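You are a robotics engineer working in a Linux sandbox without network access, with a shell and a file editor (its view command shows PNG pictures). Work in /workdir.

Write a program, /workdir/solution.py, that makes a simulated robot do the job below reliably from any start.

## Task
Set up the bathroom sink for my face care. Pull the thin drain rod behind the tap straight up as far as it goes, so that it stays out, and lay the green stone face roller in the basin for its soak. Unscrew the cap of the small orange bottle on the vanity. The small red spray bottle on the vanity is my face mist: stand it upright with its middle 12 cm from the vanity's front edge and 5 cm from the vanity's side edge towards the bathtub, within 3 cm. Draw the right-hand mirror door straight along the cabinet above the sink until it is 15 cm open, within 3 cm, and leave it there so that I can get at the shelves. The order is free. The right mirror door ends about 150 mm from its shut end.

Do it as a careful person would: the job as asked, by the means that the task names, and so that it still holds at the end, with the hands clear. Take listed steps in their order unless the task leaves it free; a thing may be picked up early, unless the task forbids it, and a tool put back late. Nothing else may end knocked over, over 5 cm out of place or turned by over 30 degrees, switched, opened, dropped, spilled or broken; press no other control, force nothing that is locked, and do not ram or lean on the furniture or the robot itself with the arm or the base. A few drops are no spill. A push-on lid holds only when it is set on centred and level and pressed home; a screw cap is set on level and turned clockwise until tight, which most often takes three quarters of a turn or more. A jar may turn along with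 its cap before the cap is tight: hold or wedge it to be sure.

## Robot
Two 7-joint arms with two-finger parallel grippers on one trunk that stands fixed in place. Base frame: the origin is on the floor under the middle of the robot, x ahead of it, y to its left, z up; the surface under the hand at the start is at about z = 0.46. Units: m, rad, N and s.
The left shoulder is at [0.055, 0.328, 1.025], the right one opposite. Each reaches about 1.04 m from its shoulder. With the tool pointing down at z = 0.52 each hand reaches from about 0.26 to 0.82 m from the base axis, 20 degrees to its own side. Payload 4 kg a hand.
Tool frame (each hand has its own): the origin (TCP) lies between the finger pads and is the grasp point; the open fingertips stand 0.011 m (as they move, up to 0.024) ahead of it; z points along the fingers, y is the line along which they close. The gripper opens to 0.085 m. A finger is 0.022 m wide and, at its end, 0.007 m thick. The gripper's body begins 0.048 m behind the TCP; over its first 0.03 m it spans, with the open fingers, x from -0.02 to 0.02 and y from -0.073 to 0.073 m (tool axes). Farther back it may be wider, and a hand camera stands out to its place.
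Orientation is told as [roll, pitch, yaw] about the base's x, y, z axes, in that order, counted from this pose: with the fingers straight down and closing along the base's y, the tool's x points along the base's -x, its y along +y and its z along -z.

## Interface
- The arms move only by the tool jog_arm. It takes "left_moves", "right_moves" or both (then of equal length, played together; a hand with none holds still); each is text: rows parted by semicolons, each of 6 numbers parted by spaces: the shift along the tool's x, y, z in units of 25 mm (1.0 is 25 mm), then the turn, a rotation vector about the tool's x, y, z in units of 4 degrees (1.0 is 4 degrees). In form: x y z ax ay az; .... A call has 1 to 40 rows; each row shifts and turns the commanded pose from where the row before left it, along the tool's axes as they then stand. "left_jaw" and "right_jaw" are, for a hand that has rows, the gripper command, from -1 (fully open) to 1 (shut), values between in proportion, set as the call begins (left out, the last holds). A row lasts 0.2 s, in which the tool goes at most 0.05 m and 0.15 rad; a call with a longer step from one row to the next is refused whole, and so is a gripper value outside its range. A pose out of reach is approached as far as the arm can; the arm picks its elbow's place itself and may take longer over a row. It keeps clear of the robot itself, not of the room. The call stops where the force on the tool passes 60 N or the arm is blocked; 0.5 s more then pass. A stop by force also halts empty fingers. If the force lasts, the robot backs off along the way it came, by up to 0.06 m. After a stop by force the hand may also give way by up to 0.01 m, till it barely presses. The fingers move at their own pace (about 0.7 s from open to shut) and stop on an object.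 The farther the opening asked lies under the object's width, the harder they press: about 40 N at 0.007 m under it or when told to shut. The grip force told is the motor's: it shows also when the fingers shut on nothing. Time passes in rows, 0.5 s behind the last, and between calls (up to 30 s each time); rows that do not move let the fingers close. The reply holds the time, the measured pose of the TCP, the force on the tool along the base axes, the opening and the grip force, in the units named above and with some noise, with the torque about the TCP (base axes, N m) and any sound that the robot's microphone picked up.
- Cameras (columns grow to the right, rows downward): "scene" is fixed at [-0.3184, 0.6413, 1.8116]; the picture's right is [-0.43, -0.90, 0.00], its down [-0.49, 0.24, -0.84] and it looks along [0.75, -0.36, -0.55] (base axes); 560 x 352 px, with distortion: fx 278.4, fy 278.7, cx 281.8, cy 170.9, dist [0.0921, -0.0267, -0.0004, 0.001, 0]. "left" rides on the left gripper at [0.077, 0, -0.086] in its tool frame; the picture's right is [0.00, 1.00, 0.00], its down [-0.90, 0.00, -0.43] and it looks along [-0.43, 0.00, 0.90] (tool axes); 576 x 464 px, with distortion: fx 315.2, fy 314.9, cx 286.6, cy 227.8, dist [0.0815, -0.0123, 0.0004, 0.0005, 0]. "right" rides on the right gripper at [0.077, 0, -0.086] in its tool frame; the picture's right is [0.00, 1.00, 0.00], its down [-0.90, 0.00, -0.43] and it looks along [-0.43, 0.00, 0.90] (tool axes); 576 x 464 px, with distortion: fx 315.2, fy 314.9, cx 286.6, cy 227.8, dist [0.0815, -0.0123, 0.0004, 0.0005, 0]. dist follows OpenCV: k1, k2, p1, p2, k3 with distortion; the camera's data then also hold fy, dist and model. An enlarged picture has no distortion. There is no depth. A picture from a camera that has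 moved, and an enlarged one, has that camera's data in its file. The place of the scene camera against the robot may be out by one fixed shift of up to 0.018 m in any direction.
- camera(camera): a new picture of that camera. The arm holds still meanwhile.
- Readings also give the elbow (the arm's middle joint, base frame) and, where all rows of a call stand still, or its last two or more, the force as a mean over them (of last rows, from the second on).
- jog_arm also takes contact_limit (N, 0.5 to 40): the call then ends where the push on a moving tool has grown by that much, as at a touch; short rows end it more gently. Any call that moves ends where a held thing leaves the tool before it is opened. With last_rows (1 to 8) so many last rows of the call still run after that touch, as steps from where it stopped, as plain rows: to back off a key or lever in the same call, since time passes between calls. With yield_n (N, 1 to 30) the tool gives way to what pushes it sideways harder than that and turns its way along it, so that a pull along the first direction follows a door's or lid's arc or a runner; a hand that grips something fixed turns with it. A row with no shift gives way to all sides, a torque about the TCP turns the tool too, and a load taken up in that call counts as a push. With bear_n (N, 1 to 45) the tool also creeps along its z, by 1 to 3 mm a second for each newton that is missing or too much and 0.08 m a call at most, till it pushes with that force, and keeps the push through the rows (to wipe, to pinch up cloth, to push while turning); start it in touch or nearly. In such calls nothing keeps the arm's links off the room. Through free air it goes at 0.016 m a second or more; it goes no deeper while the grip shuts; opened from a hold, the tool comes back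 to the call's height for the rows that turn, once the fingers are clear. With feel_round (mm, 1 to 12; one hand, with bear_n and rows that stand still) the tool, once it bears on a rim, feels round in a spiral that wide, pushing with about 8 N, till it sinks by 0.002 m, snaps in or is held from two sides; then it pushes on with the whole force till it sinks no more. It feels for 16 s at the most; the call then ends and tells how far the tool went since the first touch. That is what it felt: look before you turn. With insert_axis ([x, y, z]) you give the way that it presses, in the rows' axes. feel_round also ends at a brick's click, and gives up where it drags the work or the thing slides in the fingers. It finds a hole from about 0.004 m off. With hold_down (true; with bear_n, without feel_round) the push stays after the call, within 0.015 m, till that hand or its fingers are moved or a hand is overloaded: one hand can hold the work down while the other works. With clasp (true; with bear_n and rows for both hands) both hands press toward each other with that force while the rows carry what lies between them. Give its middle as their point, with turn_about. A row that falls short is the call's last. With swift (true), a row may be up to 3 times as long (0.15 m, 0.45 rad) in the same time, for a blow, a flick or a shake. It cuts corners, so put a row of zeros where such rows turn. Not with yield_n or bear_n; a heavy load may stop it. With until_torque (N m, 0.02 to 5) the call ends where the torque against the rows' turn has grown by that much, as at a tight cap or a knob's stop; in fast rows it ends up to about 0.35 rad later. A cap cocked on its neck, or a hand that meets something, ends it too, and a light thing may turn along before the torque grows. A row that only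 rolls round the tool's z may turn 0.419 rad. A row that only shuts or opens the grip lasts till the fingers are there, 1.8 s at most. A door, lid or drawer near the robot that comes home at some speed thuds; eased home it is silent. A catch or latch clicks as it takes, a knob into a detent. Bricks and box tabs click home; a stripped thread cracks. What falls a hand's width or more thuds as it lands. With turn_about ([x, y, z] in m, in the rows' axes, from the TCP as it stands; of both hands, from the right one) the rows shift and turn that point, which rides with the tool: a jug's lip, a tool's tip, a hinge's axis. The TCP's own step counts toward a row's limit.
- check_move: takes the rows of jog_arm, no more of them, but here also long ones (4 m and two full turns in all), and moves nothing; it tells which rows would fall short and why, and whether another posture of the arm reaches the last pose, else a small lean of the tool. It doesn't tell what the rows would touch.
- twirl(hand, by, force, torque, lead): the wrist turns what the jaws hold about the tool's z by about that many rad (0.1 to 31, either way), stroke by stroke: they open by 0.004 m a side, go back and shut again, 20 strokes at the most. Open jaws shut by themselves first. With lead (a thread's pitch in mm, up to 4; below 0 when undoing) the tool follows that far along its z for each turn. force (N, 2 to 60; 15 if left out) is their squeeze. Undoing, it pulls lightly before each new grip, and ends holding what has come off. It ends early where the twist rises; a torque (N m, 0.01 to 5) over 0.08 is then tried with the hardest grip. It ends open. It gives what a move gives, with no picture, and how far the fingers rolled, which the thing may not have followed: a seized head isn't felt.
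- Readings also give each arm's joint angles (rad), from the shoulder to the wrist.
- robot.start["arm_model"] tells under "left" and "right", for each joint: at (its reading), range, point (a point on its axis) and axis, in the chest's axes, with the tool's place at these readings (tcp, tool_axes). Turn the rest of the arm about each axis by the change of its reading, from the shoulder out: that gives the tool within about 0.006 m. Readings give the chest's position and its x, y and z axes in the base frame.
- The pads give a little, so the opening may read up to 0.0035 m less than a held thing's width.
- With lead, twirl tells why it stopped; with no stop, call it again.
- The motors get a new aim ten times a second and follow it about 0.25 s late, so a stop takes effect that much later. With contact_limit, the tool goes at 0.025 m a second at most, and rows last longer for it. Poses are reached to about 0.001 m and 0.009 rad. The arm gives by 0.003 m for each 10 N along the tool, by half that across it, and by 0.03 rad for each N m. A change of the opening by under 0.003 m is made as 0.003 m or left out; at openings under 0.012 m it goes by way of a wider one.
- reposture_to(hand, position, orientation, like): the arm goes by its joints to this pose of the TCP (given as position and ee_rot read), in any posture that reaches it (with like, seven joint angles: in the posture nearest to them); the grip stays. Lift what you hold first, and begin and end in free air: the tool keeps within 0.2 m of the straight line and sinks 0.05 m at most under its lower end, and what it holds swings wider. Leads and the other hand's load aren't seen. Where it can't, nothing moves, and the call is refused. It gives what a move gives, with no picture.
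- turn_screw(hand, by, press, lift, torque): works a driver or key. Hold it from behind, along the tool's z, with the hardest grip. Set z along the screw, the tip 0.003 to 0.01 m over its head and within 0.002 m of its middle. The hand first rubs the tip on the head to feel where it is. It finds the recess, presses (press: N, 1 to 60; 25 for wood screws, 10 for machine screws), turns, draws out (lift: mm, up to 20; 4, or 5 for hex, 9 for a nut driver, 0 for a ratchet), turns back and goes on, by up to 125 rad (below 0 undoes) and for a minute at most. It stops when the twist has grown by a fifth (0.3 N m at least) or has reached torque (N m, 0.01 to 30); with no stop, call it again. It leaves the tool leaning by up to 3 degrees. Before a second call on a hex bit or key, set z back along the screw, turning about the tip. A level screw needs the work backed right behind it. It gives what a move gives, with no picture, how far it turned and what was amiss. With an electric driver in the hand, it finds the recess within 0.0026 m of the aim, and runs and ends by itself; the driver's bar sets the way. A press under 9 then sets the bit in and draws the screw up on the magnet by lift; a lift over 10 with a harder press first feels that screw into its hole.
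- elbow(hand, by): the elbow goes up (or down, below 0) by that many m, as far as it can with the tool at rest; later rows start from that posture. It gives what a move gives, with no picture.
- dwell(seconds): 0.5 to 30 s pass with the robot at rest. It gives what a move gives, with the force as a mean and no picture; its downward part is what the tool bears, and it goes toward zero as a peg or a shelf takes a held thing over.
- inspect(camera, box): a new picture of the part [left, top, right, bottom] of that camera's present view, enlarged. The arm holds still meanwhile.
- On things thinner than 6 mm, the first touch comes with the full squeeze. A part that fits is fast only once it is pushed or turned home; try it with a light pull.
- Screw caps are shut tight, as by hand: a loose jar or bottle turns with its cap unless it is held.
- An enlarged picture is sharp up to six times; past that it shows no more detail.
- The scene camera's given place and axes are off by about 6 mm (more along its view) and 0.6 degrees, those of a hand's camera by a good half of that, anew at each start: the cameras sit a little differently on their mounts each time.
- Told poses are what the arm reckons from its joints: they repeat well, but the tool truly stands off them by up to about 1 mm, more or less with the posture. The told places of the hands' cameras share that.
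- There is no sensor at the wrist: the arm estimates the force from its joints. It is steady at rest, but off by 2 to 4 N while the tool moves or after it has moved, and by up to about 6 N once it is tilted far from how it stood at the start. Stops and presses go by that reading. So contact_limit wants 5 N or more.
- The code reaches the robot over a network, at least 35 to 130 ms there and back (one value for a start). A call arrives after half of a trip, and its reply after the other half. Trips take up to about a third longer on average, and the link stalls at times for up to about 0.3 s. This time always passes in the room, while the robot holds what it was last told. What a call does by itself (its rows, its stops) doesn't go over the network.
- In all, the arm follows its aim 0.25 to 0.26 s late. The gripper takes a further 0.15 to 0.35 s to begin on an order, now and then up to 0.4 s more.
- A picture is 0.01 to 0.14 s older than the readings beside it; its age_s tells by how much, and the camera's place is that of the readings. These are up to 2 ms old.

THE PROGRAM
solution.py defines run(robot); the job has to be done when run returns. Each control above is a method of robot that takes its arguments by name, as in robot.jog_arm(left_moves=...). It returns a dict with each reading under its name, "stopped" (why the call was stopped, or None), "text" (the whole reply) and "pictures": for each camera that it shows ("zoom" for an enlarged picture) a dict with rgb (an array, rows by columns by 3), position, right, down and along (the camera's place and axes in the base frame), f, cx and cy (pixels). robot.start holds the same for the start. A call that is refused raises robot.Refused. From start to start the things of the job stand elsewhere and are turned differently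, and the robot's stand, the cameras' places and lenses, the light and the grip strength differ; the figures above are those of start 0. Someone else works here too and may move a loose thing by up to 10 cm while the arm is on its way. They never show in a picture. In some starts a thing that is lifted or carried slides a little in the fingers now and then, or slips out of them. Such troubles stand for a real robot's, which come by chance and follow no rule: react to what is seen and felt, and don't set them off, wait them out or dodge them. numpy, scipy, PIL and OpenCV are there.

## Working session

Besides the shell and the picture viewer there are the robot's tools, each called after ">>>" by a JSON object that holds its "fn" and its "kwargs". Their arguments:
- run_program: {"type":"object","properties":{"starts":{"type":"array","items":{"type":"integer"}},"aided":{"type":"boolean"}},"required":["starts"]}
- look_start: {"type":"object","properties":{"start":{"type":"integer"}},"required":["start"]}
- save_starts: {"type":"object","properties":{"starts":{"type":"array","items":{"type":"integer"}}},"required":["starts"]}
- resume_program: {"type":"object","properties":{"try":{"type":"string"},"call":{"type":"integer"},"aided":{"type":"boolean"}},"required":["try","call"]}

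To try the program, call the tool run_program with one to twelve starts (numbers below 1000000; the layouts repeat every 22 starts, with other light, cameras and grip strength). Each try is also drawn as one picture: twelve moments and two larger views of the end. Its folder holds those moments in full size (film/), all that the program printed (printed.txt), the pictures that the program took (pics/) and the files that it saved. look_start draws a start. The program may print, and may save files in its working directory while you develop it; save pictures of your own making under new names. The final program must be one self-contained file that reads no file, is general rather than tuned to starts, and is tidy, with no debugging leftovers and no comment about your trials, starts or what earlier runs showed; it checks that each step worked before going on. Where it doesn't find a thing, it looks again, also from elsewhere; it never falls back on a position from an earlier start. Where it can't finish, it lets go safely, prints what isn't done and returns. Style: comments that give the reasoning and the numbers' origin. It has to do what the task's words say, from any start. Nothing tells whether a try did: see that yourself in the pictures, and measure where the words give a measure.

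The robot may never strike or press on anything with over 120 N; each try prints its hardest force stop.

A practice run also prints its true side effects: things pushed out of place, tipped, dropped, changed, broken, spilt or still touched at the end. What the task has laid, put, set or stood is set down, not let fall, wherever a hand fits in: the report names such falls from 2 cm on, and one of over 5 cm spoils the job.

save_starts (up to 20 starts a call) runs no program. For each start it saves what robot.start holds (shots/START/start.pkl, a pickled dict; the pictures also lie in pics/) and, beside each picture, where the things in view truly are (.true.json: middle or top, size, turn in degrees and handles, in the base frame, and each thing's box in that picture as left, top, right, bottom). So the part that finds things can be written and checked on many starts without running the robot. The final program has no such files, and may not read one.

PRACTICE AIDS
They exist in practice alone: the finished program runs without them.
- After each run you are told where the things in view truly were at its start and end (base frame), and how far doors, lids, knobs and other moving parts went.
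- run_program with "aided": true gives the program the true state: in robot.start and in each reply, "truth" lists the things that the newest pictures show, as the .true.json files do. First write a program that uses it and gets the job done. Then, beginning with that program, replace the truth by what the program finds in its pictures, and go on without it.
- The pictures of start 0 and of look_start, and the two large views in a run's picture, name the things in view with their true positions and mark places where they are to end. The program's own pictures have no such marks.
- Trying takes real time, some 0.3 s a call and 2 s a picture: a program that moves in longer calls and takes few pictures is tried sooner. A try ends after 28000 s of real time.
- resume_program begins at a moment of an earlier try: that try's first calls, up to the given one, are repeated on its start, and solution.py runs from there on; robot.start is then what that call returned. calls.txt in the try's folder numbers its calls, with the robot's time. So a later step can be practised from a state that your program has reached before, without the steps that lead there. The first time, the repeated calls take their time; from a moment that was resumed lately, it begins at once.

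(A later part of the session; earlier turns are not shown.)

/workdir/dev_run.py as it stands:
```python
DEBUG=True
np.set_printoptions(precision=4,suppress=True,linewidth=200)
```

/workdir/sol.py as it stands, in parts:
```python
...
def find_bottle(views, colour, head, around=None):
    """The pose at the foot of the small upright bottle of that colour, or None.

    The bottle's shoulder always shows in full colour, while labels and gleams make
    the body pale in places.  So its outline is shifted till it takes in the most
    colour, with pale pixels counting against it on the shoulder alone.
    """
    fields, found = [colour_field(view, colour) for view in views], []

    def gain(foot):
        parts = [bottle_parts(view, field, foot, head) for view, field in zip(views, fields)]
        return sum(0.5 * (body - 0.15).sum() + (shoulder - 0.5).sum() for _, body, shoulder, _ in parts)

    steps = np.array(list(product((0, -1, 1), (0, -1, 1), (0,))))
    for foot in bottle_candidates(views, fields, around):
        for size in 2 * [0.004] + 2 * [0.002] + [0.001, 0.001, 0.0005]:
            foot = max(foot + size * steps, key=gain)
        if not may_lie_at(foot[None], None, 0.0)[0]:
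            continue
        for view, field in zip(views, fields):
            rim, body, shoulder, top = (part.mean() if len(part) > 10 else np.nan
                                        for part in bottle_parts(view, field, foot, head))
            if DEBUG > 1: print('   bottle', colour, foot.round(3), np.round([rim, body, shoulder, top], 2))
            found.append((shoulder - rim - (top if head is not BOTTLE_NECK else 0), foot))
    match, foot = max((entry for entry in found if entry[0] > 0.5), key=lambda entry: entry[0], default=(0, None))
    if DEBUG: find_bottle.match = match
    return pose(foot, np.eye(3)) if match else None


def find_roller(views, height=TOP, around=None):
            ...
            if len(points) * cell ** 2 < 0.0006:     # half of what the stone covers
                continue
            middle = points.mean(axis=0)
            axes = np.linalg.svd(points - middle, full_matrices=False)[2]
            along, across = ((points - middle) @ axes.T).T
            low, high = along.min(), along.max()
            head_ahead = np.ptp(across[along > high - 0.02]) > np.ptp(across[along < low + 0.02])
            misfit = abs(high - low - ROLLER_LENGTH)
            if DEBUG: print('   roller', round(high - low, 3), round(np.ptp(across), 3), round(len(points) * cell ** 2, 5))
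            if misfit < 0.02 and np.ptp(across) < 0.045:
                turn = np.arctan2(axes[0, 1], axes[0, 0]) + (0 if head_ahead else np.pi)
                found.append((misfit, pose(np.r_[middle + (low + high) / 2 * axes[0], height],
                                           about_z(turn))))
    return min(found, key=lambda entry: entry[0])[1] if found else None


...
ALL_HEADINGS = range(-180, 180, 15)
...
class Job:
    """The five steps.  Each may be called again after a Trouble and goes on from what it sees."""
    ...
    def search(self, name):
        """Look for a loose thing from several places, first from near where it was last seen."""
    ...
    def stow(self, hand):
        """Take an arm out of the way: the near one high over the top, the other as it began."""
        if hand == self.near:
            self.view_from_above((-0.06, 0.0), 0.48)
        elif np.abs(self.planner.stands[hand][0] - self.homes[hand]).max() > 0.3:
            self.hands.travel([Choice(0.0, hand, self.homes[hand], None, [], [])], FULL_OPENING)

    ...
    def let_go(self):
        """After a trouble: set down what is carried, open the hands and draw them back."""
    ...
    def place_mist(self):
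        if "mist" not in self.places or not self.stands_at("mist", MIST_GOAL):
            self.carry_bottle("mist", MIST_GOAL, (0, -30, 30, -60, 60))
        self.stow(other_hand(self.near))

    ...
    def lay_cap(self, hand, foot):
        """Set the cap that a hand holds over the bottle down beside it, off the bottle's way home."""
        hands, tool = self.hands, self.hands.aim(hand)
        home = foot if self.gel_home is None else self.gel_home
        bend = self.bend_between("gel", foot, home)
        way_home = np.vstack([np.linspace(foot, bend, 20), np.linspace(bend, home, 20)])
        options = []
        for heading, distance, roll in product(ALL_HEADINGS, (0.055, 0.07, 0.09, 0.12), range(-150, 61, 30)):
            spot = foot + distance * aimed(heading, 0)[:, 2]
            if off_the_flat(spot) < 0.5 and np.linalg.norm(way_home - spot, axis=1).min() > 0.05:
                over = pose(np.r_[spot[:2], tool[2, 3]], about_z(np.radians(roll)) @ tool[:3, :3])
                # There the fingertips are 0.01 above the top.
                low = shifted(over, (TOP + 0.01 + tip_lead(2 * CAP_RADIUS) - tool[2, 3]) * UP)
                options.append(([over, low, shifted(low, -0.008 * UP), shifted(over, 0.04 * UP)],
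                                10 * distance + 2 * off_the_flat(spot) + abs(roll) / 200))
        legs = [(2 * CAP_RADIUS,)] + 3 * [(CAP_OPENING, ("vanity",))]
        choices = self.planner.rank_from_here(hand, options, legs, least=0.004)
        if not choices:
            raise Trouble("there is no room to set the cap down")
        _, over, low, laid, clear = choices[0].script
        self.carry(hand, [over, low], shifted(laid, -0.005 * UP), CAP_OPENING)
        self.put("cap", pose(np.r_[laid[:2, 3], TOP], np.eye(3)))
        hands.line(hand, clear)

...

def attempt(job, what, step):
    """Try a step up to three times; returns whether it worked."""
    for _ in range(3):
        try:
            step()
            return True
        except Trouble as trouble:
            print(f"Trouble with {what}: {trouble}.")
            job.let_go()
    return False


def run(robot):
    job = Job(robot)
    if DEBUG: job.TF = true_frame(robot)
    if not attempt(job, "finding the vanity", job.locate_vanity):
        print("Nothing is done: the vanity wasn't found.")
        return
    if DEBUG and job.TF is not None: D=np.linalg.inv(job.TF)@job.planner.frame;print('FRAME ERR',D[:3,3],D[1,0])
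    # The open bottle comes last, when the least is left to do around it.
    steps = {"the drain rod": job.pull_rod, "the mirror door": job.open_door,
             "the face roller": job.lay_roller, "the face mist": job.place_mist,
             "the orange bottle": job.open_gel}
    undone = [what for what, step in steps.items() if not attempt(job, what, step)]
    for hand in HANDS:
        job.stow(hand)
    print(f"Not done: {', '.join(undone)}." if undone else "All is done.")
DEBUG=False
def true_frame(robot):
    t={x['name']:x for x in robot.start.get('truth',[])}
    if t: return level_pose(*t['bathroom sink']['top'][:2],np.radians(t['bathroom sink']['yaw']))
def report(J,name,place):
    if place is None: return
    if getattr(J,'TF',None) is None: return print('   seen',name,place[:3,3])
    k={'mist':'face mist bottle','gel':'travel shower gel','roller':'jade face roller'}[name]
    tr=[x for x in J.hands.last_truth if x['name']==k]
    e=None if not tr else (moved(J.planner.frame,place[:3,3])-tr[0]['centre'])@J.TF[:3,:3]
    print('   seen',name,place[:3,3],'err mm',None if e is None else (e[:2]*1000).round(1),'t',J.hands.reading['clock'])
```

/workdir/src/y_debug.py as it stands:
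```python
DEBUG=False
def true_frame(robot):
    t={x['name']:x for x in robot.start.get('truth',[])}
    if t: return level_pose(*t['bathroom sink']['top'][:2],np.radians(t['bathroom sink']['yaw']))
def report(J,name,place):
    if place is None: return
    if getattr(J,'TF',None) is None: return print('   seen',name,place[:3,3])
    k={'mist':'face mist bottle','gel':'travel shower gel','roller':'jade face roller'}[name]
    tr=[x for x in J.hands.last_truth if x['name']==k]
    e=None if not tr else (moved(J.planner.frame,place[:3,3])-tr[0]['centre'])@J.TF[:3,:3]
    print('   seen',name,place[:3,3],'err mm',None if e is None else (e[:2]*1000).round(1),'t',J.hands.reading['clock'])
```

```bash
cd /workdir && python - <<'EOF'
s=open('src/f_job.py').read()
s=s.replace("product(ALL_HEADINGS, (0.055, 0.07, 0.09, 0.12), range(-150, 61, 30))","product(\n                ALL_HEADINGS, (0.055, 0.07, 0.09, 0.12, 0.16), range(-150, 61, 30))")
s+='''
    # --- the end ---

    def review(self):
        """Look at the mist once more, since someone else works here, and leave the hands clear."""
        self.search("mist")
        self.place_mist()
        self.stow(self.near)
'''
open('src/f_job.py','w').write(s)
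open('src/g_run.py','w').write('''

def attempt(job, what, step):
    """Try a step up to three times; returns whether it worked."""
    for _ in range(3):
        try:
            step()
            return True
        except (Trouble, job.robot.Refused) as trouble:
            print(f"Trouble with {what}: {trouble}.")
        job.let_go()
    return False


def run(robot):
    job = Job(robot)
    if DEBUG: job.TF = true_frame(robot)
    if not attempt(job, "finding the vanity", job.locate_vanity):
        print("Nothing is done: the vanity wasn't found.")
        return
    if DEBUG and job.TF is not None: D=np.linalg.inv(job.TF)@job.planner.frame;print('FRAME ERR',D[:3,3],D[1,0])
    # The open bottle comes last, when the least is left to do around it.
    steps = {"the drain rod": job.pull_rod, "the mirror door": job.open_door,
             "the face roller": job.lay_roller, "the face mist": job.place_mist,
             "the orange bottle": job.open_gel, "the last look": job.review}
    undone = [what for what, step in steps.items() if not attempt(job, what, step)]
    print(f"Not done: {', '.join(undone)}." if undone else "All is done.")
''')
s=open('src/c_see.py').read()
s=s.replace("            if DEBUG: print('   roller',","            if DEBUG > 1: print('   roller',")
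open('src/c_see.py','w').write(s)
s=open('src/y_debug.py').read()
s=s.replace("    if place is None: return\n","    if place is None: return\n    if name!='roller': name_=f'{name} {find_bottle.match:.2f}'\n").replace("print('   seen',name,place[:3,3],'err mm',None if e is None else (e[:2]*1000).round(1),'t',J.hands.reading['clock'])","print('   seen',name,place[:3,3],'err mm',None if e is None else (e[:2]*1000).round(1),'t',J.hands.reading['clock'])").replace("    if name!='roller': name_=f'{name} {find_bottle.match:.2f}'\n","")
open('src/y_debug.py','w').write(s)
EOF
sh build.sh; cat sol.py dev_run.py > solution.py; python -c "import solution"
```

```text
(no output)
```

>>> {"fn": "run_program", "kwargs": {"starts": [6,2,14], "aided": true}}

```text
start 6: the program ran to its end; ended at 785 s after 291 calls; force stops 0; side effects: none; picture: runs/029_start6/film.png
truly, at the start (base frame, m): jade face roller middle [0.596, 0.224, 0.838], turned 135.0 degrees; bathroom sink top [0.575, 0.479, 0.706], turned 45.0 degrees; right mirror door middle [0.734, 0.549, 1.505], slid to 0.0 (shut 0.0, open 0.27); travel shower gel middle [0.677, 0.25, 0.869], turned -77.0 degrees; face mist bottle middle [0.411, 0.715, 0.87], turned -25.0 degrees; vanity far corner top [0.293, 0.583, 0.829], turned 45.0 degrees; shower curtain middle [0.269, 0.918, 1.027], its own corners [[0.141, 0.832, 0.2], [0.402, 1.036, 0.193], [0.341, 1.069, 1.85], [0.17, 0.898, 1.85]], 4% lying open; face mist spray button middle [0.411, 0.715, 0.919], slid to -0.0 (shut 0.0, open 0.005); hand soap pump middle [0.486, 0.702, 0.997], slid to -0.0 (shut 0.0, open 0.014); body lotion pump middle [0.482, 0.788, 1.047], slid to -0.0 (shut 0.0, open 0.014); hand soap bottle middle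 [0.485, 0.711, 0.899], turned 5.0 degrees; body lotion bottle middle [0.486, 0.793, 0.924], turned -40.0 degrees
truly, at the end (base frame, m): pop-up drain rod middle [0.708, 0.63, 0.899], slid to 0.02 (shut 0.0, open 0.02); jade face roller middle [0.566, 0.465, 0.718], turned 135.0 degrees; bathroom sink top [0.575, 0.479, 0.706], turned 45.0 degrees; right mirror door middle [0.629, 0.654, 1.505], slid to 0.1488 (shut 0.0, open 0.27); travel shower gel middle [0.679, 0.25, 0.869], turned -82.0 degrees; face mist bottle middle [0.299, 0.587, 0.87], turned -25.0 degrees; vanity far corner top [0.293, 0.583, 0.829], turned 45.0 degrees; travel sun lotion middle [0.753, 0.604, 1.365], turned -37.0 degrees; travel shampoo middle [0.784, 0.569, 1.365], turned -54.0 degrees; travel shower gel cap middle [0.679, 0.25, 0.91], turned -118.0 degrees; hand soap pump middle [0.486, 0.702, 0.997], slid to -0.0 (shut 0.0, open 0.014); travel sun lotion cap middle [0.753, 0.604, 1.403], turned -37.0 degrees; beard wash pump middle [0.819, 0.501, 0.997], slid to -0.0 (shut 0.0, open 0.014); travel shampoo cap middle [0.784, 0.569, 1.403], turned -54.0 degrees; hair dryer plug middle [0.884, 0.523, 1.156], turned -45.0 degrees; water spray trigger middle [0.84, 0.395, 0.96], turned to -0.0 degrees (shut 0.0, open 22.0)
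truly, parts that move: right mirror door slides from 0 (shut) to 270 (open) mm: 0 at the start, 0 to 148.8 on the way, 148.8 at the end; face mist spray button slides from 0 (shut) to 5 (open) mm: -0 at the start, -0 to -0 on the way, -0 at the end; hand soap pump slides from 0 (shut) to 14 (open) mm: -0 at the start, -0 to -0 on the way, -0 at the end; body lotion pump slides from 0 (shut) to 14 (open) mm: -0 at the start, -0 to -0 on the way, -0 at the end; hot sink handle turns from 0 (shut) to 70 (open) degrees: 0 at the start, 0 to 0 on the way, 0 at the end; cold sink handle turns from 0 (shut) to 70 (open) degrees: 0 at the start, 0 to 0 on the way, 0 at the end; beard wash pump slides from 0 (shut) to 14 (open) mm: -0 at the start, -0 to -0 on the way, -0 at the end; water spray trigger turns from 0 (shut) to 22 (open) degrees: -0 at the start, -0 to -0 on the way, -0 at the end
h the orange bottle: the cap doesn't come off.
work spot [-0.091  -0.2335  0.829 ]
   seen gel [-0.09   -0.2335  0.829 ] err mm [2.3 0.2] t 460.8
   seen gel [-0.091  -0.2345  0.829 ] err mm [ 1.3 -0.8] t 463.5
take gel bottle right 0.0304 [-0.4242 -1.9799  4.5   ] [ 0.8404  0.4858 -0.2404] [0.2078 0.121  0.9707]
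   seen gel [-0.091  -0.2345  0.829 ] err mm [ 1.3 -0.8] t 473.6
rim 0.0095 0.0224 [-0.0909 -0.2346  0.9363] [0.9192 2.0506 1.    ]
  pressed 0.0224 [-0.0909 -0.2346  0.9362] [-2.6164  6.2932 22.2   ]
  turned 0.0224 [-0.0907 -0.2347  0.9362] [-2.5457  4.1012 18.7   ] [[0.21, 0.37, 0.04], [-0.07, 0.88, 0.25]] [(-82.0, 0), (119.0, 0)]
take cap left 0.0228 [ 0.1414 -0.4243 -0.3   ] [-0.0035 -0.002  -1.    ] [ 0.8662  0.4997 -0.004 ]
fingers rolled: -12.566
strokes: 6 (array([-0.0006,  0.0006,  0.0013]), array([-0.0061,  0.0045,  0.0086])) 0.0344 [-0.2121 -1.4849  0.6   ] [-0.7071 -0.99    4.7   ]
rim 0.0095 0.0224 [-0.0911 -0.2344  0.9356] [-0.3536  0.3535 -2.1   ]
  pressed 0.0224 [-0.0908 -0.2346  0.9355] [-4.667   5.3739 18.4   ]
  turned 0.0224 [-0.0909 -0.2345  0.9351] [-2.4043  4.8083 18.7   ] [[0.01, 0.16, -0.02], [-0.26, 0.93, -0.03]] [(-82.0, 0), (-177.0, 0)]
take cap left 0.0228 [-0.2829  0.5657 -0.6   ] [-0.0071 -0.0017 -1.    ] [ 0.8687  0.4953 -0.007 ]
fingers rolled: -12.566
strokes: 6 (array([0.0003, 0.0012, 0.0007]), array([-0.0067,  0.0077, -0.0054])) 0.0344 [ 1.6971 -0.8485 -2.2   ] [-0.9193  1.3435  3.4   ]
rim 0.0095 0.0228 [-0.0911 -0.2344  0.9359] [-0.3535 -0.2121 -2.6   ]
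  pressed 0.0228 [-0.0909 -0.2344  0.9358] [-4.1013  4.384  18.2   ]
  turned 0.0228 [-0.0906 -0.2343  0.9347] [-1.1315  4.384  17.2   ] [[-0.02, 0.15, -0.03], [0.03, 0.7, -0.05]] [(-82.0, 0), (-122.0, 0)]
take cap left 0.0224 [-0.0707  0.2121 -2.3   ] [-0.0034  0.0038 -1.    ] [ 0.8662  0.4997 -0.001 ]
fingers rolled: -12.566
strokes: 6 (array([-0.0008,  0.0005,  0.0012]), array([-0.001 ,  0.0017,  0.0036])) 0.0344 [-0.3535 -1.3435 -0.4   ] [-0.99    2.4041  3.1   ]
Trouble with the orange bottle: the cap doesn't come off.
work spot [-0.091  -0.2345  0.829 ]
   seen gel [-0.089  -0.2355  0.829 ] err mm [ 1.8 -0.4] t 754.7
   seen gel [-0.089 -0.235  0.829] err mm [1.8 0.1] t 757.3
take gel bottle right 0.03 [-0.8485 -0.1414  1.5   ] [ 0.8378  0.4878 -0.2453] [0.2122 0.123  0.9695]
Trouble with the orange bottle: the fingers shut to 30 mm, which isn't the gel bottle.
   seen mist [-0.1205  0.273   0.829 ] err mm [1.5 0.4] t 782.5
Not done: the orange bottle.

start 2: the program ran to its end; ended at 1184 s after 413 calls; force stops 0; side effects: none; picture: runs/029_start2/film.png
truly, at the start (base frame, m): pop-up drain rod middle [0.746, 0.445, 0.879], slid to -0.0 (shut 0.0, open 0.02); jade face roller middle [0.381, 0.261, 0.838], turned -80.0 degrees; bathroom sink top [0.545, 0.432, 0.706], turned 0.0 degrees; right mirror door middle [0.707, 0.369, 1.505], slid to 0.0 (shut 0.0, open 0.27); travel shower gel middle [0.463, 0.16, 0.869], turned -40.0 degrees; face mist bottle middle [0.596, 0.715, 0.87], turned -70.0 degrees; vanity far corner top [0.42, 0.705, 0.829], turned 0.0 degrees; hair dryer switch middle [0.627, -0.343, 1.021], slid to 0.0 (shut 0.0, open 0.018); travel shower gel cap middle [0.463, 0.16, 0.907], turned -40.0 degrees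; air freshener can middle [0.626, -0.268, 1.305], turned -89.0 degrees; hair dryer middle [0.638, -0.386, 1.005], turned -90.0 degrees; body lotion bottle middle [0.647, -0.441, 1.293], turned -80.0 degrees; mousse can middle [0.627, -0.201, 1.3], turned -101.0 degrees; fuchsia lipstick cap middle [0.635, -0.1, 1.02], turned 0.0 degrees; water spray trigger middle [0.673, 0.185, 0.96], turned to -0.0 degrees (shut 0.0, open 22.0); beard wash pump middle [0.733, 0.275, 0.997], slid to -0.0 (shut 0.0, open 0.014)
truly, at the end (base frame, m): pop-up drain rod middle [0.746, 0.445, 0.899], slid to 0.02 (shut 0.0, open 0.02); jade face roller middle [0.527, 0.43, 0.718], turned -91.0 degrees; bathroom sink top [0.545, 0.432, 0.706], turned 0.0 degrees; right mirror door middle [0.707, 0.516, 1.505], slid to 0.1469 (shut 0.0, open 0.27); travel shower gel middle [0.465, 0.161, 0.869], turned -37.0 degrees; face mist bottle middle [0.426, 0.703, 0.87], turned -70.0 degrees; vanity far corner top [0.42, 0.705, 0.829], turned 0.0 degrees; hair dryer switch middle [0.627, -0.343, 1.021], slid to 0.0 (shut 0.0, open 0.018); hair dryer middle [0.638, -0.386, 1.005], turned -90.0 degrees; body lotion bottle middle [0.647, -0.441, 1.293], turned -80.0 degrees; beard wash pump middle [0.733, 0.275, 0.997], slid to -0.0 (shut 0.0, open 0.014); hair dryer plug middle [0.795, 0.245, 1.156], turned -90.0 degrees; hand soap pump middle [0.64, 0.653, 0.997], slid to -0.0 (shut 0.0, open 0.014); travel shower gel cap middle [0.464, 0.161, 0.91], turned 156.0 degrees; curling iron plug middle [0.798, 0.245, 1.07], turned -90.0 degrees; air freshener can middle [0.696, -0.205, 1.305], turned -98.0 degrees
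truly, parts that move: pop-up drain rod slides from 0 (shut) to 20 (open) mm: -0 at the start, -0 to 20 on the way, 20 at the end; right mirror door slides from 0 (shut) to 270 (open) mm: 0 at the start, 0 to 146.9 on the way, 146.9 at the end; hair dryer switch slides from 0 (shut) to 18 (open) mm: 0 at the start, 0 to 0 on the way, 0 at the end; water spray trigger turns from 0 (shut) to 22 (open) degrees: -0 at the start, -0 to -0 on the way, -0 at the end; beard wash pump slides from 0 (shut) to 14 (open) mm: -0 at the start, -0 to -0 on the way, -0 at the end; hand soap pump slides from 0 (shut) to 14 (open) mm: -0 at the start, -0 to -0 on the way, -0 at the end; body lotion pump slides from 0 (shut) to 14 (open) mm: -0 at the start, -0 to -0 on the way, -0 at the end; face mist spray button slides from 0 (shut) to 5 (open) mm: -0 at the start, -0 to -0 on the way, -0 at the end
0.002 -1.   ] [1.     0.0014 0.002 ]
fingers rolled: -12.566
strokes: 6 (array([-0.0005, -0.0003,  0.0008]), array([-0.005 , -0.    ,  0.0066])) 0.0346 [-1.9033  1.0943 -0.2   ] [-1.5895 -3.5048 -0.6   ]
Trouble with the orange bottle: the cap doesn't come off.
work spot [-0.083  -0.2725  0.829 ]
mount right [-0.0008 -0.0068 -0.0045 -0.0004  0.0004 -0.0678] 0.6528925619834711
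   seen gel [-0.078  -0.2685  0.829 ] err mm [4.  2.1] t 887.6
mount right [ 0.0032 -0.0025 -0.0009  0.0004 -0.0189 -0.0007] 0.8629032258064516
   seen gel [-0.081 -0.27   0.829] err mm [1.  0.6] t 890.4
take gel bottle right 0.0323 [-1.6877 -4.1051  0.9   ] [ 0.9369  0.251  -0.2433] [0.2355 0.0613 0.9699]
   seen gel [-0.082  -0.2705  0.829 ] err mm [-0.   0.1] t 900.6
rim 0.0095 0.0217 [-0.082  -0.2704  0.9371] [1.6985 0.5051 0.4   ]
  pressed 0.0217 [-0.0818 -0.2707  0.937 ] [-5.3092  3.0841 30.3   ]
  turned 0.0217 [-0.0812 -0.271   0.937 ] [-6.0051  1.6821 32.3   ] [[0.23, 0.27, 0.09], [0.41, -0.1, 0.3]] [(-36.0, 0), (20.0, 0)]
take cap left 0.0224 [-0.0985 -0.5003 -1.2   ] [-0.0014 -0.0024 -1.    ] [ 0.9665  0.2567 -0.002 ]
fingers rolled: -12.566
strokes: 6 (array([-0.0004, -0.0003,  0.0013]), array([-0.0086,  0.0049,  0.0098])) 0.0338 [ 0.5003 -0.0985  2.8   ] [-1.1877 -4.1036 -0.5   ]
rim 0.0095 0.0228 [-0.0817 -0.2701  0.9357] [ 0.7036 -1.1979  0.5   ]
  pressed 0.0228 [-0.0815 -0.2708  0.9357] [-6.5077  2.5806 30.6   ]
  turned 0.0228 [-0.0811 -0.2712  0.9356] [-7.6033  1.0773 29.2   ] [[0.18, 0.02, -0.02], [0.45, -0.52, 0.45]] [(-36.0, 0), (84.0, 0)]
take cap left 0.0228 [-1.8973 -0.9057  1.3   ] [-0.0008  0.0029 -1.    ] [0.966  0.2586 0.    ]
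fingers rolled: -12.566
strokes: 6 (array([ 0.0004, -0.0005, -0.0002]), array([ 0.0103, -0.0034,  0.0088])) 0.0338 [-1.5039  1.2955  0.8   ] [-0.7928 -2.4024  0.7   ]
rim 0.0095 0.0217 [-0.0819 -0.2705  0.937 ] [-1.4009  0.2958  2.3   ]
  pressed 0.0217 [-0.0818 -0.2709  0.937 ] [-7.0119  3.9791 31.4   ]
  turned 0.0217 [-0.0812 -0.2713  0.9368] [-5.1128  4.2847 30.8   ] [[-0.12, 0.19, 0.06], [0.55, -0.35, 0.2]] [(-37.0, 0), (155.0, 0)]
take cap left 0.0224 [-2.0033  1.094   2.1   ] [ 0.  0. -1.] [0.9662 0.2576 0.    ]
fingers rolled: -12.566
strokes: 6 (array([-0.0005, -0.0005,  0.0007]), array([-0.006 ,  0.0108, -0.0042])) 0.0346 [ 0.1048 -1.5997 -0.6   ] [-0.8877 -4.1027  0.6   ]
Trouble with the orange bottle: the cap doesn't come off.
   seen mist [-0.1215  0.274   0.829 ] err mm [0.1 1.7] t 1181.2
Not done: the orange bottle.

start 14: the program ran to its end; ended at 775 s after 359 calls; force stops 0; side effects: none; picture: runs/029_start14/film.png
truly, at the start (base frame, m): jade face roller middle [0.145, -0.641, 0.838], turned 4.0 degrees; bathroom sink top [0.408, -0.646, 0.706], turned -45.0 degrees; right mirror door middle [0.478, -0.805, 1.505], slid to 0.0 (shut 0.0, open 0.27); travel shower gel middle [0.199, -0.796, 0.869], turned -31.0 degrees; face mist bottle middle [0.644, -0.482, 0.87], turned -115.0 degrees; vanity far corner top [0.513, -0.364, 0.829], turned -45.0 degrees; hand soap pump middle [0.631, -0.557, 0.997], slid to -0.0 (shut 0.0, open 0.014); face mist spray button middle [0.644, -0.482, 0.919], slid to -0.0 (shut 0.0, open 0.005); body lotion pump middle [0.717, -0.553, 1.047], slid to -0.0 (shut 0.0, open 0.014); hand soap bottle middle [0.641, -0.556, 0.899], turned -85.0 degrees
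truly, at the end (base frame, m): pop-up drain rod middle [0.559, -0.779, 0.899], slid to 0.02 (shut 0.0, open 0.02); jade face roller middle [0.397, -0.63, 0.718], turned 45.0 degrees; bathroom sink top [0.408, -0.646, 0.706], turned -45.0 degrees; right mirror door middle [0.584, -0.699, 1.505], slid to 0.1499 (shut 0.0, open 0.27); travel shower gel middle [0.131, -0.642, 0.869], turned -37.0 degrees; face mist bottle middle [0.516, -0.369, 0.87], turned -117.0 degrees; vanity far corner top [0.513, -0.364, 0.829], turned -45.0 degrees; travel sun lotion middle [0.534, -0.823, 1.365], turned -127.0 degrees; travel shampoo middle [0.498, -0.855, 1.365], turned -144.0 degrees; travel hair mask middle [0.57, -0.786, 1.365], turned -124.0 degrees; travel shower gel cap middle [0.131, -0.642, 0.91], turned 167.0 degrees; beard wash pump middle [0.43, -0.889, 0.997], slid to -0.0 (shut 0.0, open 0.014); travel sun lotion cap middle [0.534, -0.823, 1.403], turned -127.0 degrees; travel shampoo cap middle [0.498, -0.855, 1.403], turned -144.0 degrees; travel hair mask cap middle [0.57, -0.786, 1.403], turned -124.0 degrees; hand soap pump middle [0.631, -0.557, 0.997], slid to -0.0 (shut 0.0, open 0.014)
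truly, parts that move: right mirror door slides from 0 (shut) to 270 (open) mm: 0 at the start, 0 to 149.9 on the way, 149.9 at the end; hand soap pump slides from 0 (shut) to 14 (open) mm: -0 at the start, -0 to -0 on the way, -0 at the end; face mist spray button slides from 0 (shut) to 5 (open) mm: -0 at the start, -0 to -0 on the way, -0 at the end; body lotion pump slides from 0 (shut) to 14 (open) mm: -0 at the start, -0 to -0 on the way, -0 at the end; beard wash pump slides from 0 (shut) to 14 (open) mm: -0 at the start, -0 to -0 on the way, -0 at the end; cold sink handle turns from 0 (shut) to 70 (open) degrees: 0 at the start, 0 to 0 on the way, 0 at the end; hot sink handle turns from 0 (shut) to 70 (open) degrees: 0 at the start, 0 to 0 on the way, 0 at the end; water spray trigger turns from 0 (shut) to 22 (open) degrees: -0 at the start, -0 to -0 on the way, -0 at the end
f its aim (None).
work spot [-0.1995 -0.1895  0.829 ]
   seen gel [-0.197  -0.1955  0.829 ] err mm [ 3.  -3.6] t 624.4
   seen gel [-0.197  -0.1955  0.829 ] err mm [ 3.  -3.6] t 627.0
take gel bottle left 0.0304 [-0.7795 -1.484  -1.8   ] [ 0.4866 -0.8394 -0.2424] [ 0.1224 -0.2092  0.9702]
   seen gel [-0.2    -0.1905  0.829 ] err mm [-0.   1.4] t 641.3
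rim 0.0095 0.0224 [-0.1994 -0.193   0.9365] [-2.7568  0.7809  0.6   ]
  pressed 0.0224 [-0.1995 -0.193   0.9363] [-9.3284  4.8189 35.4   ]
  turned 0.0224 [-0.1977 -0.1925  0.9355] [-7.3501  3.4024 35.1   ] [[-0.09, 0.18, 0.12], [0.28, -0.29, 0.01]] [(-37.0, 0), (-133.0, 0)]
take cap right 0.0232 [-0.8485  0.001   0.    ] [-0.0026 -0.0015 -1.    ] [ 0.4964 -0.8681  0.    ]
fingers rolled: -12.566
strokes: 5 (array([-0.0018,  0.0006,  0.0008]), array([ 0.0066, -0.0052,  3.1341])) 0.035 [ 0.2111 -0.9195  0.2   ] [-0.9917 -1.5545 -1.4   ]
rim 0.0095 0.0228 [-0.1993 -0.1911  0.9352] [-1.0636 -2.6151  7.5   ]
  pressed 0.0228 [-0.1982 -0.191   0.9263] [-0.9227 -3.0395 23.5   ]
  turned 0.0224 [-0.1986 -0.1904  0.9257] [-0.8501 -1.4133 20.4   ] [[-0.01, 0.28, 0.0], [-0.18, -0.33, 0.19]] [(-37.0, 0), (-135.0, 0)]
Trouble with the orange bottle: the right hand ended 9 mm off its aim (None).
   REFUSED left [ 1.396  1.203  0.173  0.888 -2.046  0.59   2.086] [ 1.4104  1.1287  0.2364  0.9299 -1.9195  0.6439  2.1302]
   TRAVEL again False
   REFUSED left [ 1.396  1.203  0.173  0.888 -2.046  0.59   2.086] [ 1.4123  0.9295  0.3066  1.1342 -1.6566  0.7024  2.2455]
   REFUSED left [ 1.396  1.203  0.173  0.888 -2.046  0.59   2.086] [ 1.4042  1.0663  0.2398  1.0111 -1.8513  0.6462  2.1658]
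   TRAVEL again False
   REFUSED left [ 1.396  1.203  0.173  0.888 -2.046  0.59   2.086] [ 1.4181  1.1057  0.3173  1.0019 -1.8453  0.7157  2.2058]
   TRAVEL again False
   REFUSED left [ 1.396  1.203  0.173  0.888 -2.046  0.59   2.086] [ 1.4062  1.1159  0.2544  0.9715 -1.8779  0.6588  2.1434]
   TRAVEL again False
   REFUSED left [ 1.396  1.203  0.173  0.888 -2.046  0.59   2.086] [ 1.3995  1.1904  0.1802  0.8904 -2.0245  0.5994  2.0905]
   TRAVEL again False
   REFUSED left [ 1.396  1.203  0.173  0.888 -2.046  0.59   2.086] [ 1.4224  1.1242  0.2639  0.9399 -1.8922  0.6338  2.1386]
   TRAVEL again False
   REFUSED left [ 1.396  1.203  0.173  0.888 -2.046  0.59   2.086] [ 1.3753  1.0244  0.2439  1.1455 -1.7591  0.6351  2.1775]
   TRAVEL again False
   seen mist [-0.1205  0.2715  0.829 ] err mm [-1.  -1.1] t 772.6
Not done: the orange bottle.
```

```bash
cd /workdir; for i in 6 14; do echo "=== $i"; awk '/Trouble with the orange/{c++} c<1' runs/029_start$i/printed.txt | cut -c1-230; done
```

```text
=== 6
elbow right [ 1.553 -0.215  1.326  1.621  0.208  1.571  2.908] [0.333]
vanity [0.578  0.4805 0.7854] mount [ 0.0032 -0.0019  0.0026  0.0036  0.003   0.0022] share 0.6924829157175398 match 0.8990984
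   seen mist [0.0495 0.2845 0.829 ] err mm [1.8 0.6] t 14.9
   seen gel [-0.092 -0.233  0.829] err mm [1. 0.] t 14.9
   seen roller [-0.1674 -0.1965  0.829 ] err mm [ 1.3 -2.4] t 14.9
FRAME ERR [ 0.0032 -0.001   0.    ] -2.142555090097387e-05
   bar 0.4 at 1.5 rival -0.02
take knob left 0.0116 [-0.3536  0.6364 -2.    ] [ 0.4662 -0.0032 -0.8847] [-0.8847  0.0003 -0.4662]
  (0.0019 1.4)  (0.0049 1.3)  (0.0080 2.7)  (0.0111 1.8)  (0.0143 1.9)  (0.0176 1.6)  (0.0199 2.7)  (0.0199 6.6)  (0.0199 9.8)  (0.0200 12.9)take knob left 0.012 [ 1.4849  2.0506 -1.5   ] [ 0.4591 -0.0002 -0.8884] [-0.8884  0.0003
  (0.0000 5.5)  (0.0000 12.0)   bar 0.234 at 1.0 rival 0.096
take door's handle left 0.012 [-0.0707  0.9192 -1.5   ] [ 0.9976  0.0016 -0.0697] [-0.0697 -0.0006 -0.9976]
  door 0.001677802812581411 [-0.0707  0.9192 -1.5   ] 0.012
  door 0.14444265432630085 [ 0.9901 -7.6367 -2.    ] 0.012
  door 0.15031164212381729 [ 0.4244 -5.5154 -2.4   ] 0.012
   bar 0.285 at -1.0 rival 0.18
   seen gel [-0.092  -0.2325  0.829 ] err mm [1.  0.5] t 85.0
   seen roller [-0.1669 -0.192   0.829 ] err mm [1.7 2.1] t 85.0
   seen gel [-0.092  -0.2325  0.829 ] err mm [1.  0.5] t 86.9
   seen roller [-0.167  -0.1912  0.829 ] err mm [1.6 2.9] t 86.9
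take roller left 0.012 [-0.6364 -1.2021 -1.9   ] [-0.002 -0.002 -1.   ] [ 0.0028 -1.      0.002 ]
set down True [ 0.0002 -0.0002  0.0239] [-0.      0.4243 -0.9   ] 0.012
in basin [-0.0174 -0.003   0.706 ]
   seen mist [0.0495 0.284  0.829 ] err mm [1.8 0.1] t 128.4
   seen mist [0.0495 0.284  0.829 ] err mm [1.8 0.1] t 129.8
take mist bottle left 0.0348 [ 1.2021 -2.0506  0.1   ] [ 0.1713 -0.0449 -0.9842] [-0.9492  0.26   -0.1771]
set down True [0.0003 0.0005 0.0061] [-0.2121  0.0707  0.4   ] 0.0348
   seen mist [-0.119  0.273  0.829] err mm [3.  0.4] t 143.4
work spot [-0.092  -0.2325  0.829 ]
mount right [-0.0026  0.0027  0.0048  0.0012 -0.0005  0.0003] 0.8646616541353384
   seen gel [-0.0925 -0.2345  0.829 ] err mm [ 0.5 -1.5] t 167.5
   seen gel [-0.0935 -0.2345  0.829 ] err mm [-0.5 -1.5] t 170.1
take gel bottle right 0.0308 [-2.0506  0.7778  3.2   ] [ 0.8386  0.4873 -0.2433] [0.2111 0.121  0.9699]
   seen gel [-0.091  -0.2335  0.829 ] err mm [1.3 0.2] t 180.8
rim 0.0095 0.0224 [-0.0918 -0.2333  0.9362] [ 1.0606  0.6364 -0.4   ]
  pressed 0.0224 [-0.092  -0.2335  0.9361] [-2.7578  5.3032 20.9   ]
  turned 0.0216 [-0.0904 -0.2317  0.9339] [-0.8486  5.374  15.7   ] [[0.22, 0.39, -0.14], [0.23, 0.62, 0.08]] [(-78.0, 0), (-55.0, 1)]
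take cap left 0.0228 [ 0.7071 -0.4242 -0.8   ] [-0.0002 -0.0036 -1.    ] [ 0.8667  0.4988 -0.002 ]
fingers rolled: -12.566
strokes: 6 (array([0.    , 0.0003, 0.0039]), array([-0.0184, -0.0002,  0.0017])) 0.0344 [ 1.2728  0.8486 -3.    ] [0.2828 2.5456 3.3   ]
rim 0.0095 0.0224 [-0.0918 -0.2339  0.9362] [ 0.9192  0.6364 -1.9   ]
  pressed 0.0224 [-0.0916 -0.2339  0.9362] [-2.475   5.5861 18.9   ]
  turned 0.0224 [-0.0912 -0.2339  0.9362] [-5.4448  5.1618 21.2   ] [[0.37, 0.24, 0.03], [-0.12, 0.61, -0.09]] [(-80.0, 0), (4.0, 0)]
take cap left 0.0228 [-0.8486  1.5556 -0.5   ] [-0.0052  0.0051 -1.    ] [ 0.8662  0.4997 -0.002 ]
fingers rolled: -12.566
strokes: 6 (array([0.0006, 0.0005, 0.0007]), array([0.0049, 0.0155, 0.0016])) 0.0344 [ 1.2728 -0.9899 -1.1   ] [0.7778 1.9092 4.2   ]
rim 0.0095 0.0228 [-0.0916 -0.2335  0.9364] [-1.0606 -1.3435 -2.    ]
  pressed 0.0228 [-0.0916 -0.2337  0.9362] [-5.0205  3.4647 18.7   ]
  turned 0.0228 [-0.0914 -0.2337  0.9361] [-2.9699  3.394  18.3   ] [[0.05, 0.28, 0.05], [0.24, 0.74, -0.08]] [(-81.0, 0), (57.0, 0)]
take cap left 0.0228 [ 0.495  -0.6364 -0.2   ] [ 0.0081  0.     -1.    ] [0.8677 0.4971 0.007 ]
fingers rolled: -12.566
strokes: 6 (array([0.0007, 0.0015, 0.001 ]), array([ 0.0087, -0.0192, -0.0084])) 0.0344 [ 0.5657 -1.1314 -1.2   ] [-0.7778  0.3535  4.1   ]
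=== 14
elbow left [ 1.557 -0.216  1.332  1.623  0.209  1.571  2.908] [0.3347]
elbow right [ 1.553 -0.213  1.328  1.623  0.208  1.571  2.911] [0.3293]
vanity [ 0.4081 -0.6464 -0.7843] mount [ 0.0023 -0.     -0.0037 -0.0093 -0.0023 -0.0014] share 0.7547008547008547 match 0.56787485
   seen mist [0.049 0.284 0.829] err mm [-1.9  1. ] t 23.6
   seen gel [-0.042 -0.253  0.829] err mm [0.4 0.6] t 23.6
   seen roller [-0.1911 -0.1822  0.829 ] err mm [-1.  -0.2] t 23.6
FRAME ERR [ 0.0004 -0.0002  0.    ] 0.0011302484596790847
   bar 0.4 at -1.5 rival -0.02
take knob right 0.0122 [-0.2113  0.7781 -0.1   ] [ 0.4706 -0.0008 -0.8823] [-0.8823  0.0015 -0.4706]
  (0.0026 1.5)  (0.0057 0.7)  (0.0083 1.7)  (0.0115 2.1)  (0.0145 1.4)  (0.0175 1.9)  (0.0200 1.4)  (0.0200 7.4)  (0.0201 14.4)take knob right 0.0122 [-0.9206 -1.201   0.3   ] [ 0.4644 -0.0023 -0.8856] [-0.8856  0.0006 -0.4644]
  (0.0000 5.3)  (0.0000 12.2)   bar 0.313 at -2.0 rival 0.012
take door's handle right 0.0122 [0.9936 3.2516 0.5   ] [0.9977 0.0043 0.0677] [ 0.0677 -0.0004 -0.9977]
  door 0.0007496906805329051 [0.9936 3.2516 0.5   ] 0.0122
  door 0.14266617078021893 [-1.2768 -3.5341 -0.4   ] 0.0122
  door 0.1506562325420653 [-1.1349 -3.11   -0.6   ] 0.0122
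   bar 0.352 at -3.5 rival -0.004
   seen roller [-0.1928 -0.1834  0.829 ] err mm [-2.7 -1.4] t 96.8
   seen roller [-0.193  -0.1842  0.829 ] err mm [-2.9 -2.2] t 98.5
take roller right 0.0122 [-0.92   -0.6354  0.3   ] [ 0.0035  0.0009 -1.    ] [0.6608 0.7505 0.003 ]
set down True [0.0007 0.0004 0.0199] [-0.8503 -1.5547  1.1   ] 0.0122
in basin [-0.0208  0.0038  0.706 ]
   seen mist [0.0505 0.282  0.829 ] err mm [-0.4 -1. ] t 137.6
   seen mist [0.05   0.2815 0.829 ] err mm [-0.9 -1.5] t 139.0
take mist bottle right 0.0331 [-0.637  -0.4943 -0.2   ] [ 0.4196  0.001  -0.9077] [-0.9077  0.0043 -0.4196]
set down True [ 0.0003 -0.0005  0.0056] [ 0.071   0.2121 -0.2   ] 0.0331
   seen mist [-0.119   0.2705  0.829 ] err mm [ 0.5 -2.1] t 152.8
work spot [-0.2   -0.19   0.829]
   seen gel [-0.0425 -0.2535  0.829 ] err mm [-0.1  0.1] t 174.4
   seen gel [-0.0425 -0.2535  0.829 ] err mm [-0.1  0.1] t 176.8
take gel bottle right 0.0331 [-1.5566 -0.8468  0.8   ] [ 0.321   0.5568 -0.7661] [0.3806 0.6649 0.6427]
set down True [ 0.0006 -0.0006  0.0068] [-0.7787 -0.7769  0.8   ] 0.0331
   seen gel [-0.199  -0.1895  0.829 ] err mm [0.3 0.3] t 190.9
mount left [-0.0006 -0.0033  0.0014  0.0022 -0.0083 -0.0027] 0.8923076923076924
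   seen gel [-0.1965 -0.1925  0.829 ] err mm [ 2.8 -2.7] t 211.4
   seen gel [-0.1975 -0.1925  0.829 ] err mm [ 1.8 -2.7] t 214.0
take gel bottle left 0.0315 [-0.1421 -0.5655  1.    ] [ 0.4834 -0.8417 -0.2404] [ 0.1206 -0.208   0.9707]
   seen gel [-0.1985 -0.19    0.829 ] err mm [0.1 0.5] t 229.2
rim 0.0095 0.0224 [-0.1987 -0.1912  0.9364] [-0.0711 -0.3535 -0.8   ]
  pressed 0.0224 [-0.1985 -0.1914  0.9339] [-6.1481  3.3304 29.9   ]
  turned 0.0228 [-0.1966 -0.1912  0.9244] [0.6382 1.6256 7.5   ] [[-0.13, 0.17, 0.01], [0.03, -0.23, -0.2]] [(-31.0, 0), (-16.0, 0)]
take cap right 0.0228 [ 1.8382 -0.2849  1.6   ] [-0.001   0.0017 -1.    ] [ 0.5016 -0.8651 -0.002 ]
fingers rolled: -12.566
strokes: 5 (array([-0.0008,  0.0008,  0.0034]), array([-0.0056, -0.0123, -3.1411])) 0.0346 [-0.3538 -0.2117  0.6   ] [-0.0722 -1.3434  2.    ]
rim 0.0095 0.0224 [-0.1991 -0.1895  0.9363] [-0.287  -3.6766  2.6   ]
  pressed 0.0224 [-0.1991 -0.1897  0.9359] [-6.507  -1.4069 38.9   ]
  turned 0.0228 [-0.1989 -0.1894  0.9355] [-3.9635 -3.2482 39.8   ] [[-0.17, 0.03, 0.09], [0.08, -0.41, 0.08]] [(-33.0, 0), (-23.0, 0)]
take cap right 0.0228 [ 2.8249 -3.1145  0.9   ] [ 0.0056 -0.0157 -0.9999] [-0.6111 -0.7915  0.009 ]
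fingers rolled: -12.566
strokes: 5 (array([-0.0011,  0.0024,  0.003 ]), array([-0.0142, -0.0228, -2.354 ])) 0.0346 [-0.213  -0.7776 -0.4   ] [-0.0721 -1.202   0.9   ]
rim 0.0095 0.0232 [-0.199  -0.1891  0.9356] [-2.4769 -1.765   7.6   ]
  pressed 0.0232 [-0.1989 -0.1894  0.9352] [-6.6514 -4.0937 45.2   ]
  turned 0.0232 [-0.1989 -0.1887  0.9355] [-3.4    -5.2288 44.1   ] [[-0.04, 0.06, 0.34], [0.11, -0.03, -0.04]] [(-36.0, 0), (-147.0, 1)]
```

```bash
cd /workdir && awk '/work spot/{f=1} /Trouble with the orange/{c++} f&&c<1' runs/029_start2/printed.txt | cut -c1-230; grep -n Trouble runs/029*/printed.txt | cut -c1-200; grep -n -E "twirl" runs/029_start*/calls.txt | head -30; grep -n -B3 -A3 -m1 twirl runs/029_start6/calls.txt; tail -22 runs/029_start14/calls.txt | cut -c1-250
```

```text
work spot [-0.0825 -0.2715  0.829 ]
mount right [ 0.0061 -0.0037 -0.0235  0.0007 -0.0015  0.0355] 0.8640776699029126
   seen gel [-0.0825 -0.2705  0.829 ] err mm [0.5 0.1] t 251.3
mount right [ 0.0001 -0.0015 -0.0008  0.001  -0.0008  0.0029] 0.7419354838709677
   seen gel [-0.0815 -0.2705  0.829 ] err mm [1.5 0.1] t 254.0
take gel bottle right 0.0323 [-1.9922 -2.606  -0.5   ] [ 0.9704 -0.0006 -0.2414] [0.2414 0.0016 0.9704]
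   seen gel [-0.082  -0.2705  0.829 ] err mm [ 1.  -0.9] t 268.9
rim 0.008 0.0228 [-0.0818 -0.2709  0.9348] [-0.1952 -1.6006  1.3   ]
  pressed 0.0228 [-0.0811 -0.2713  0.9335] [-8.2018  0.5755 29.5   ]
  turned 0.0217 [-0.08   -0.2691  0.9344] [-6.4101  3.3809 31.2   ] [[0.4, -0.03, -0.01], [0.35, -0.19, 0.27]] [(-39.0, 0), (5.0, 0)]
take cap left 0.0228 [ 1.3069 -2.2961  2.7   ] [ 0.     0.004 -1.   ] [ 1.     -0.0026 -0.    ]
fingers rolled: -12.566
strokes: 6 (array([-0.0006,  0.0002,  0.0037]), array([0.002 , 0.005 , 0.0046])) 0.0346 [ 1.7     0.0051 -0.9   ] [-0.1919 -2.7006 -0.3   ]
rim 0.0095 0.0228 [-0.0822 -0.2706  0.9365] [-0.1928 -2.4006 -0.6   ]
  pressed 0.0228 [-0.0818 -0.2709  0.9365] [-7.5047  1.5776 29.8   ]
  turned 0.0228 [-0.0817 -0.2709  0.9364] [-7.9089  2.9764 31.6   ] [[0.09, -0.26, 0.0], [0.45, -0.18, 0.21]] [(-38.0, 0), (66.0, 0)]
take cap left 0.0232 [-1.2006  0.1964  1.    ] [ 0.002 -0.003 -1.   ] [1.     0.0026 0.002 ]
fingers rolled: -12.566
strokes: 6 (array([-0.0007, -0.0007,  0.0017]), array([-0.004 ,  0.005 ,  0.0116])) 0.035 [0.3958 1.4012 1.    ] [-0.7916 -2.8024  0.2   ]
rim 0.0095 0.0224 [-0.0819 -0.2709  0.9365] [1.3985 0.5042 0.7   ]
  pressed 0.0224 [-0.0814 -0.2713  0.9365] [-5.4122  4.0838 31.1   ]
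  turned 0.0224 [-0.0814 -0.2711  0.9364] [-7.9098  3.2764 31.    ] [[0.22, -0.1, -0.05], [0.3, -0.16, 0.14]] [(-38.0, 0), (133.0, 0)]
take cap left 0.0228 [-0.2976 -0.8009  0.4   ] [-0.     0.004 -1.   ] [1.     0.0024 0.    ]
fingers rolled: -12.566
strokes: 6 (array([-0.0008, -0.0001,  0.0023]), array([0.007 , 0.0051, 0.0166])) 0.0346 [-0.0994 -0.2003  1.2   ] [-1.6901 -3.3051 -0.5   ]
runs/029_start14/printed.txt:53:Trouble with the orange bottle: the right hand ended 10 mm off its aim (None).
runs/029_start14/printed.txt:68:Trouble with the orange bottle: the right hand ended 11 mm off its aim (None).
runs/029_start14/printed.txt:83:Trouble with the orange bottle: the right hand ended 9 mm off its aim (None).
runs/029_start2/printed.txt:21:Trouble with the face roller: the roller isn't found twice in the same place.
runs/029_start2/printed.txt:58:Trouble with the orange bottle: the cap doesn't come off.
runs/029_start2/printed.txt:84:Trouble with the orange bottle: the cap doesn't come off.
runs/029_start2/printed.txt:110:Trouble with the orange bottle: the cap doesn't come off.
runs/029_start6/printed.txt:52:Trouble with the orange bottle: the cap doesn't come off.
runs/029_start6/printed.txt:76:Trouble with the orange bottle: the cap doesn't come off.
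runs/029_start6/printed.txt:81:Trouble with the orange bottle: the fingers shut to 30 mm, which isn't the gel bottle.
runs/029_start14/calls.txt:156:156 300.4 s twirl
runs/029_start14/calls.txt:175:175 386.8 s twirl
runs/029_start14/calls.txt:244:244 547.0 s twirl
runs/029_start14/calls.txt:314:314 711.3 s twirl
runs/029_start2/calls.txt:183:183 354.3 s twirl
runs/029_start2/calls.txt:200:200 434.5 s twirl
runs/029_start2/calls.txt:217:217 515.2 s twirl
runs/029_start2/calls.txt:269:269 662.7 s twirl
runs/029_start2/calls.txt:286:286 742.5 s twirl
runs/029_start2/calls.txt:304:304 823.2 s twirl
runs/029_start2/calls.txt:356:356 978.4 s twirl
runs/029_start2/calls.txt:373:373 1059.4 s twirl
runs/029_start2/calls.txt:390:390 1140.3 s twirl
runs/029_start6/calls.txt:129:129 258.8 s twirl
runs/029_start6/calls.txt:146:146 337.8 s twirl
runs/029_start6/calls.txt:164:164 416.6 s twirl
runs/029_start6/calls.txt:213:213 550.7 s twirl
runs/029_start6/calls.txt:230:230 629.8 s twirl
runs/029_start6/calls.txt:248:248 709.3 s twirl
126-126 196.8 s jog_arm
127-127 197.7 s jog_arm
128-128 198.5 s jog_arm
129:129 258.8 s twirl
130-130 259.8 s jog_arm
131-131 260.8 s jog_arm
132-132 262.3 s jog_arm
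330 734.8 s jog_arm
331 735.6 s jog_arm
332 737.2 s jog_arm
333 738.5 s jog_arm
334 739.5 s jog_arm
335 743.1 s jog_arm
336 751.0 s reposture_to
337 753.7 s reposture_to
338 755.2 s reposture_to
339 758.9 s reposture_to
340 759.8 s reposture_to
341 761.2 s jog_arm
342 762.1 s jog_arm
343 764.1 s reposture_to
344 765.6 s reposture_to
345 766.4 s reposture_to
346 770.2 s reposture_to
347 771.5 s jog_arm
348 772.6 s jog_arm
349 772.6 s camera
350 775.2 s reposture_to
351 775.2 s camera
```

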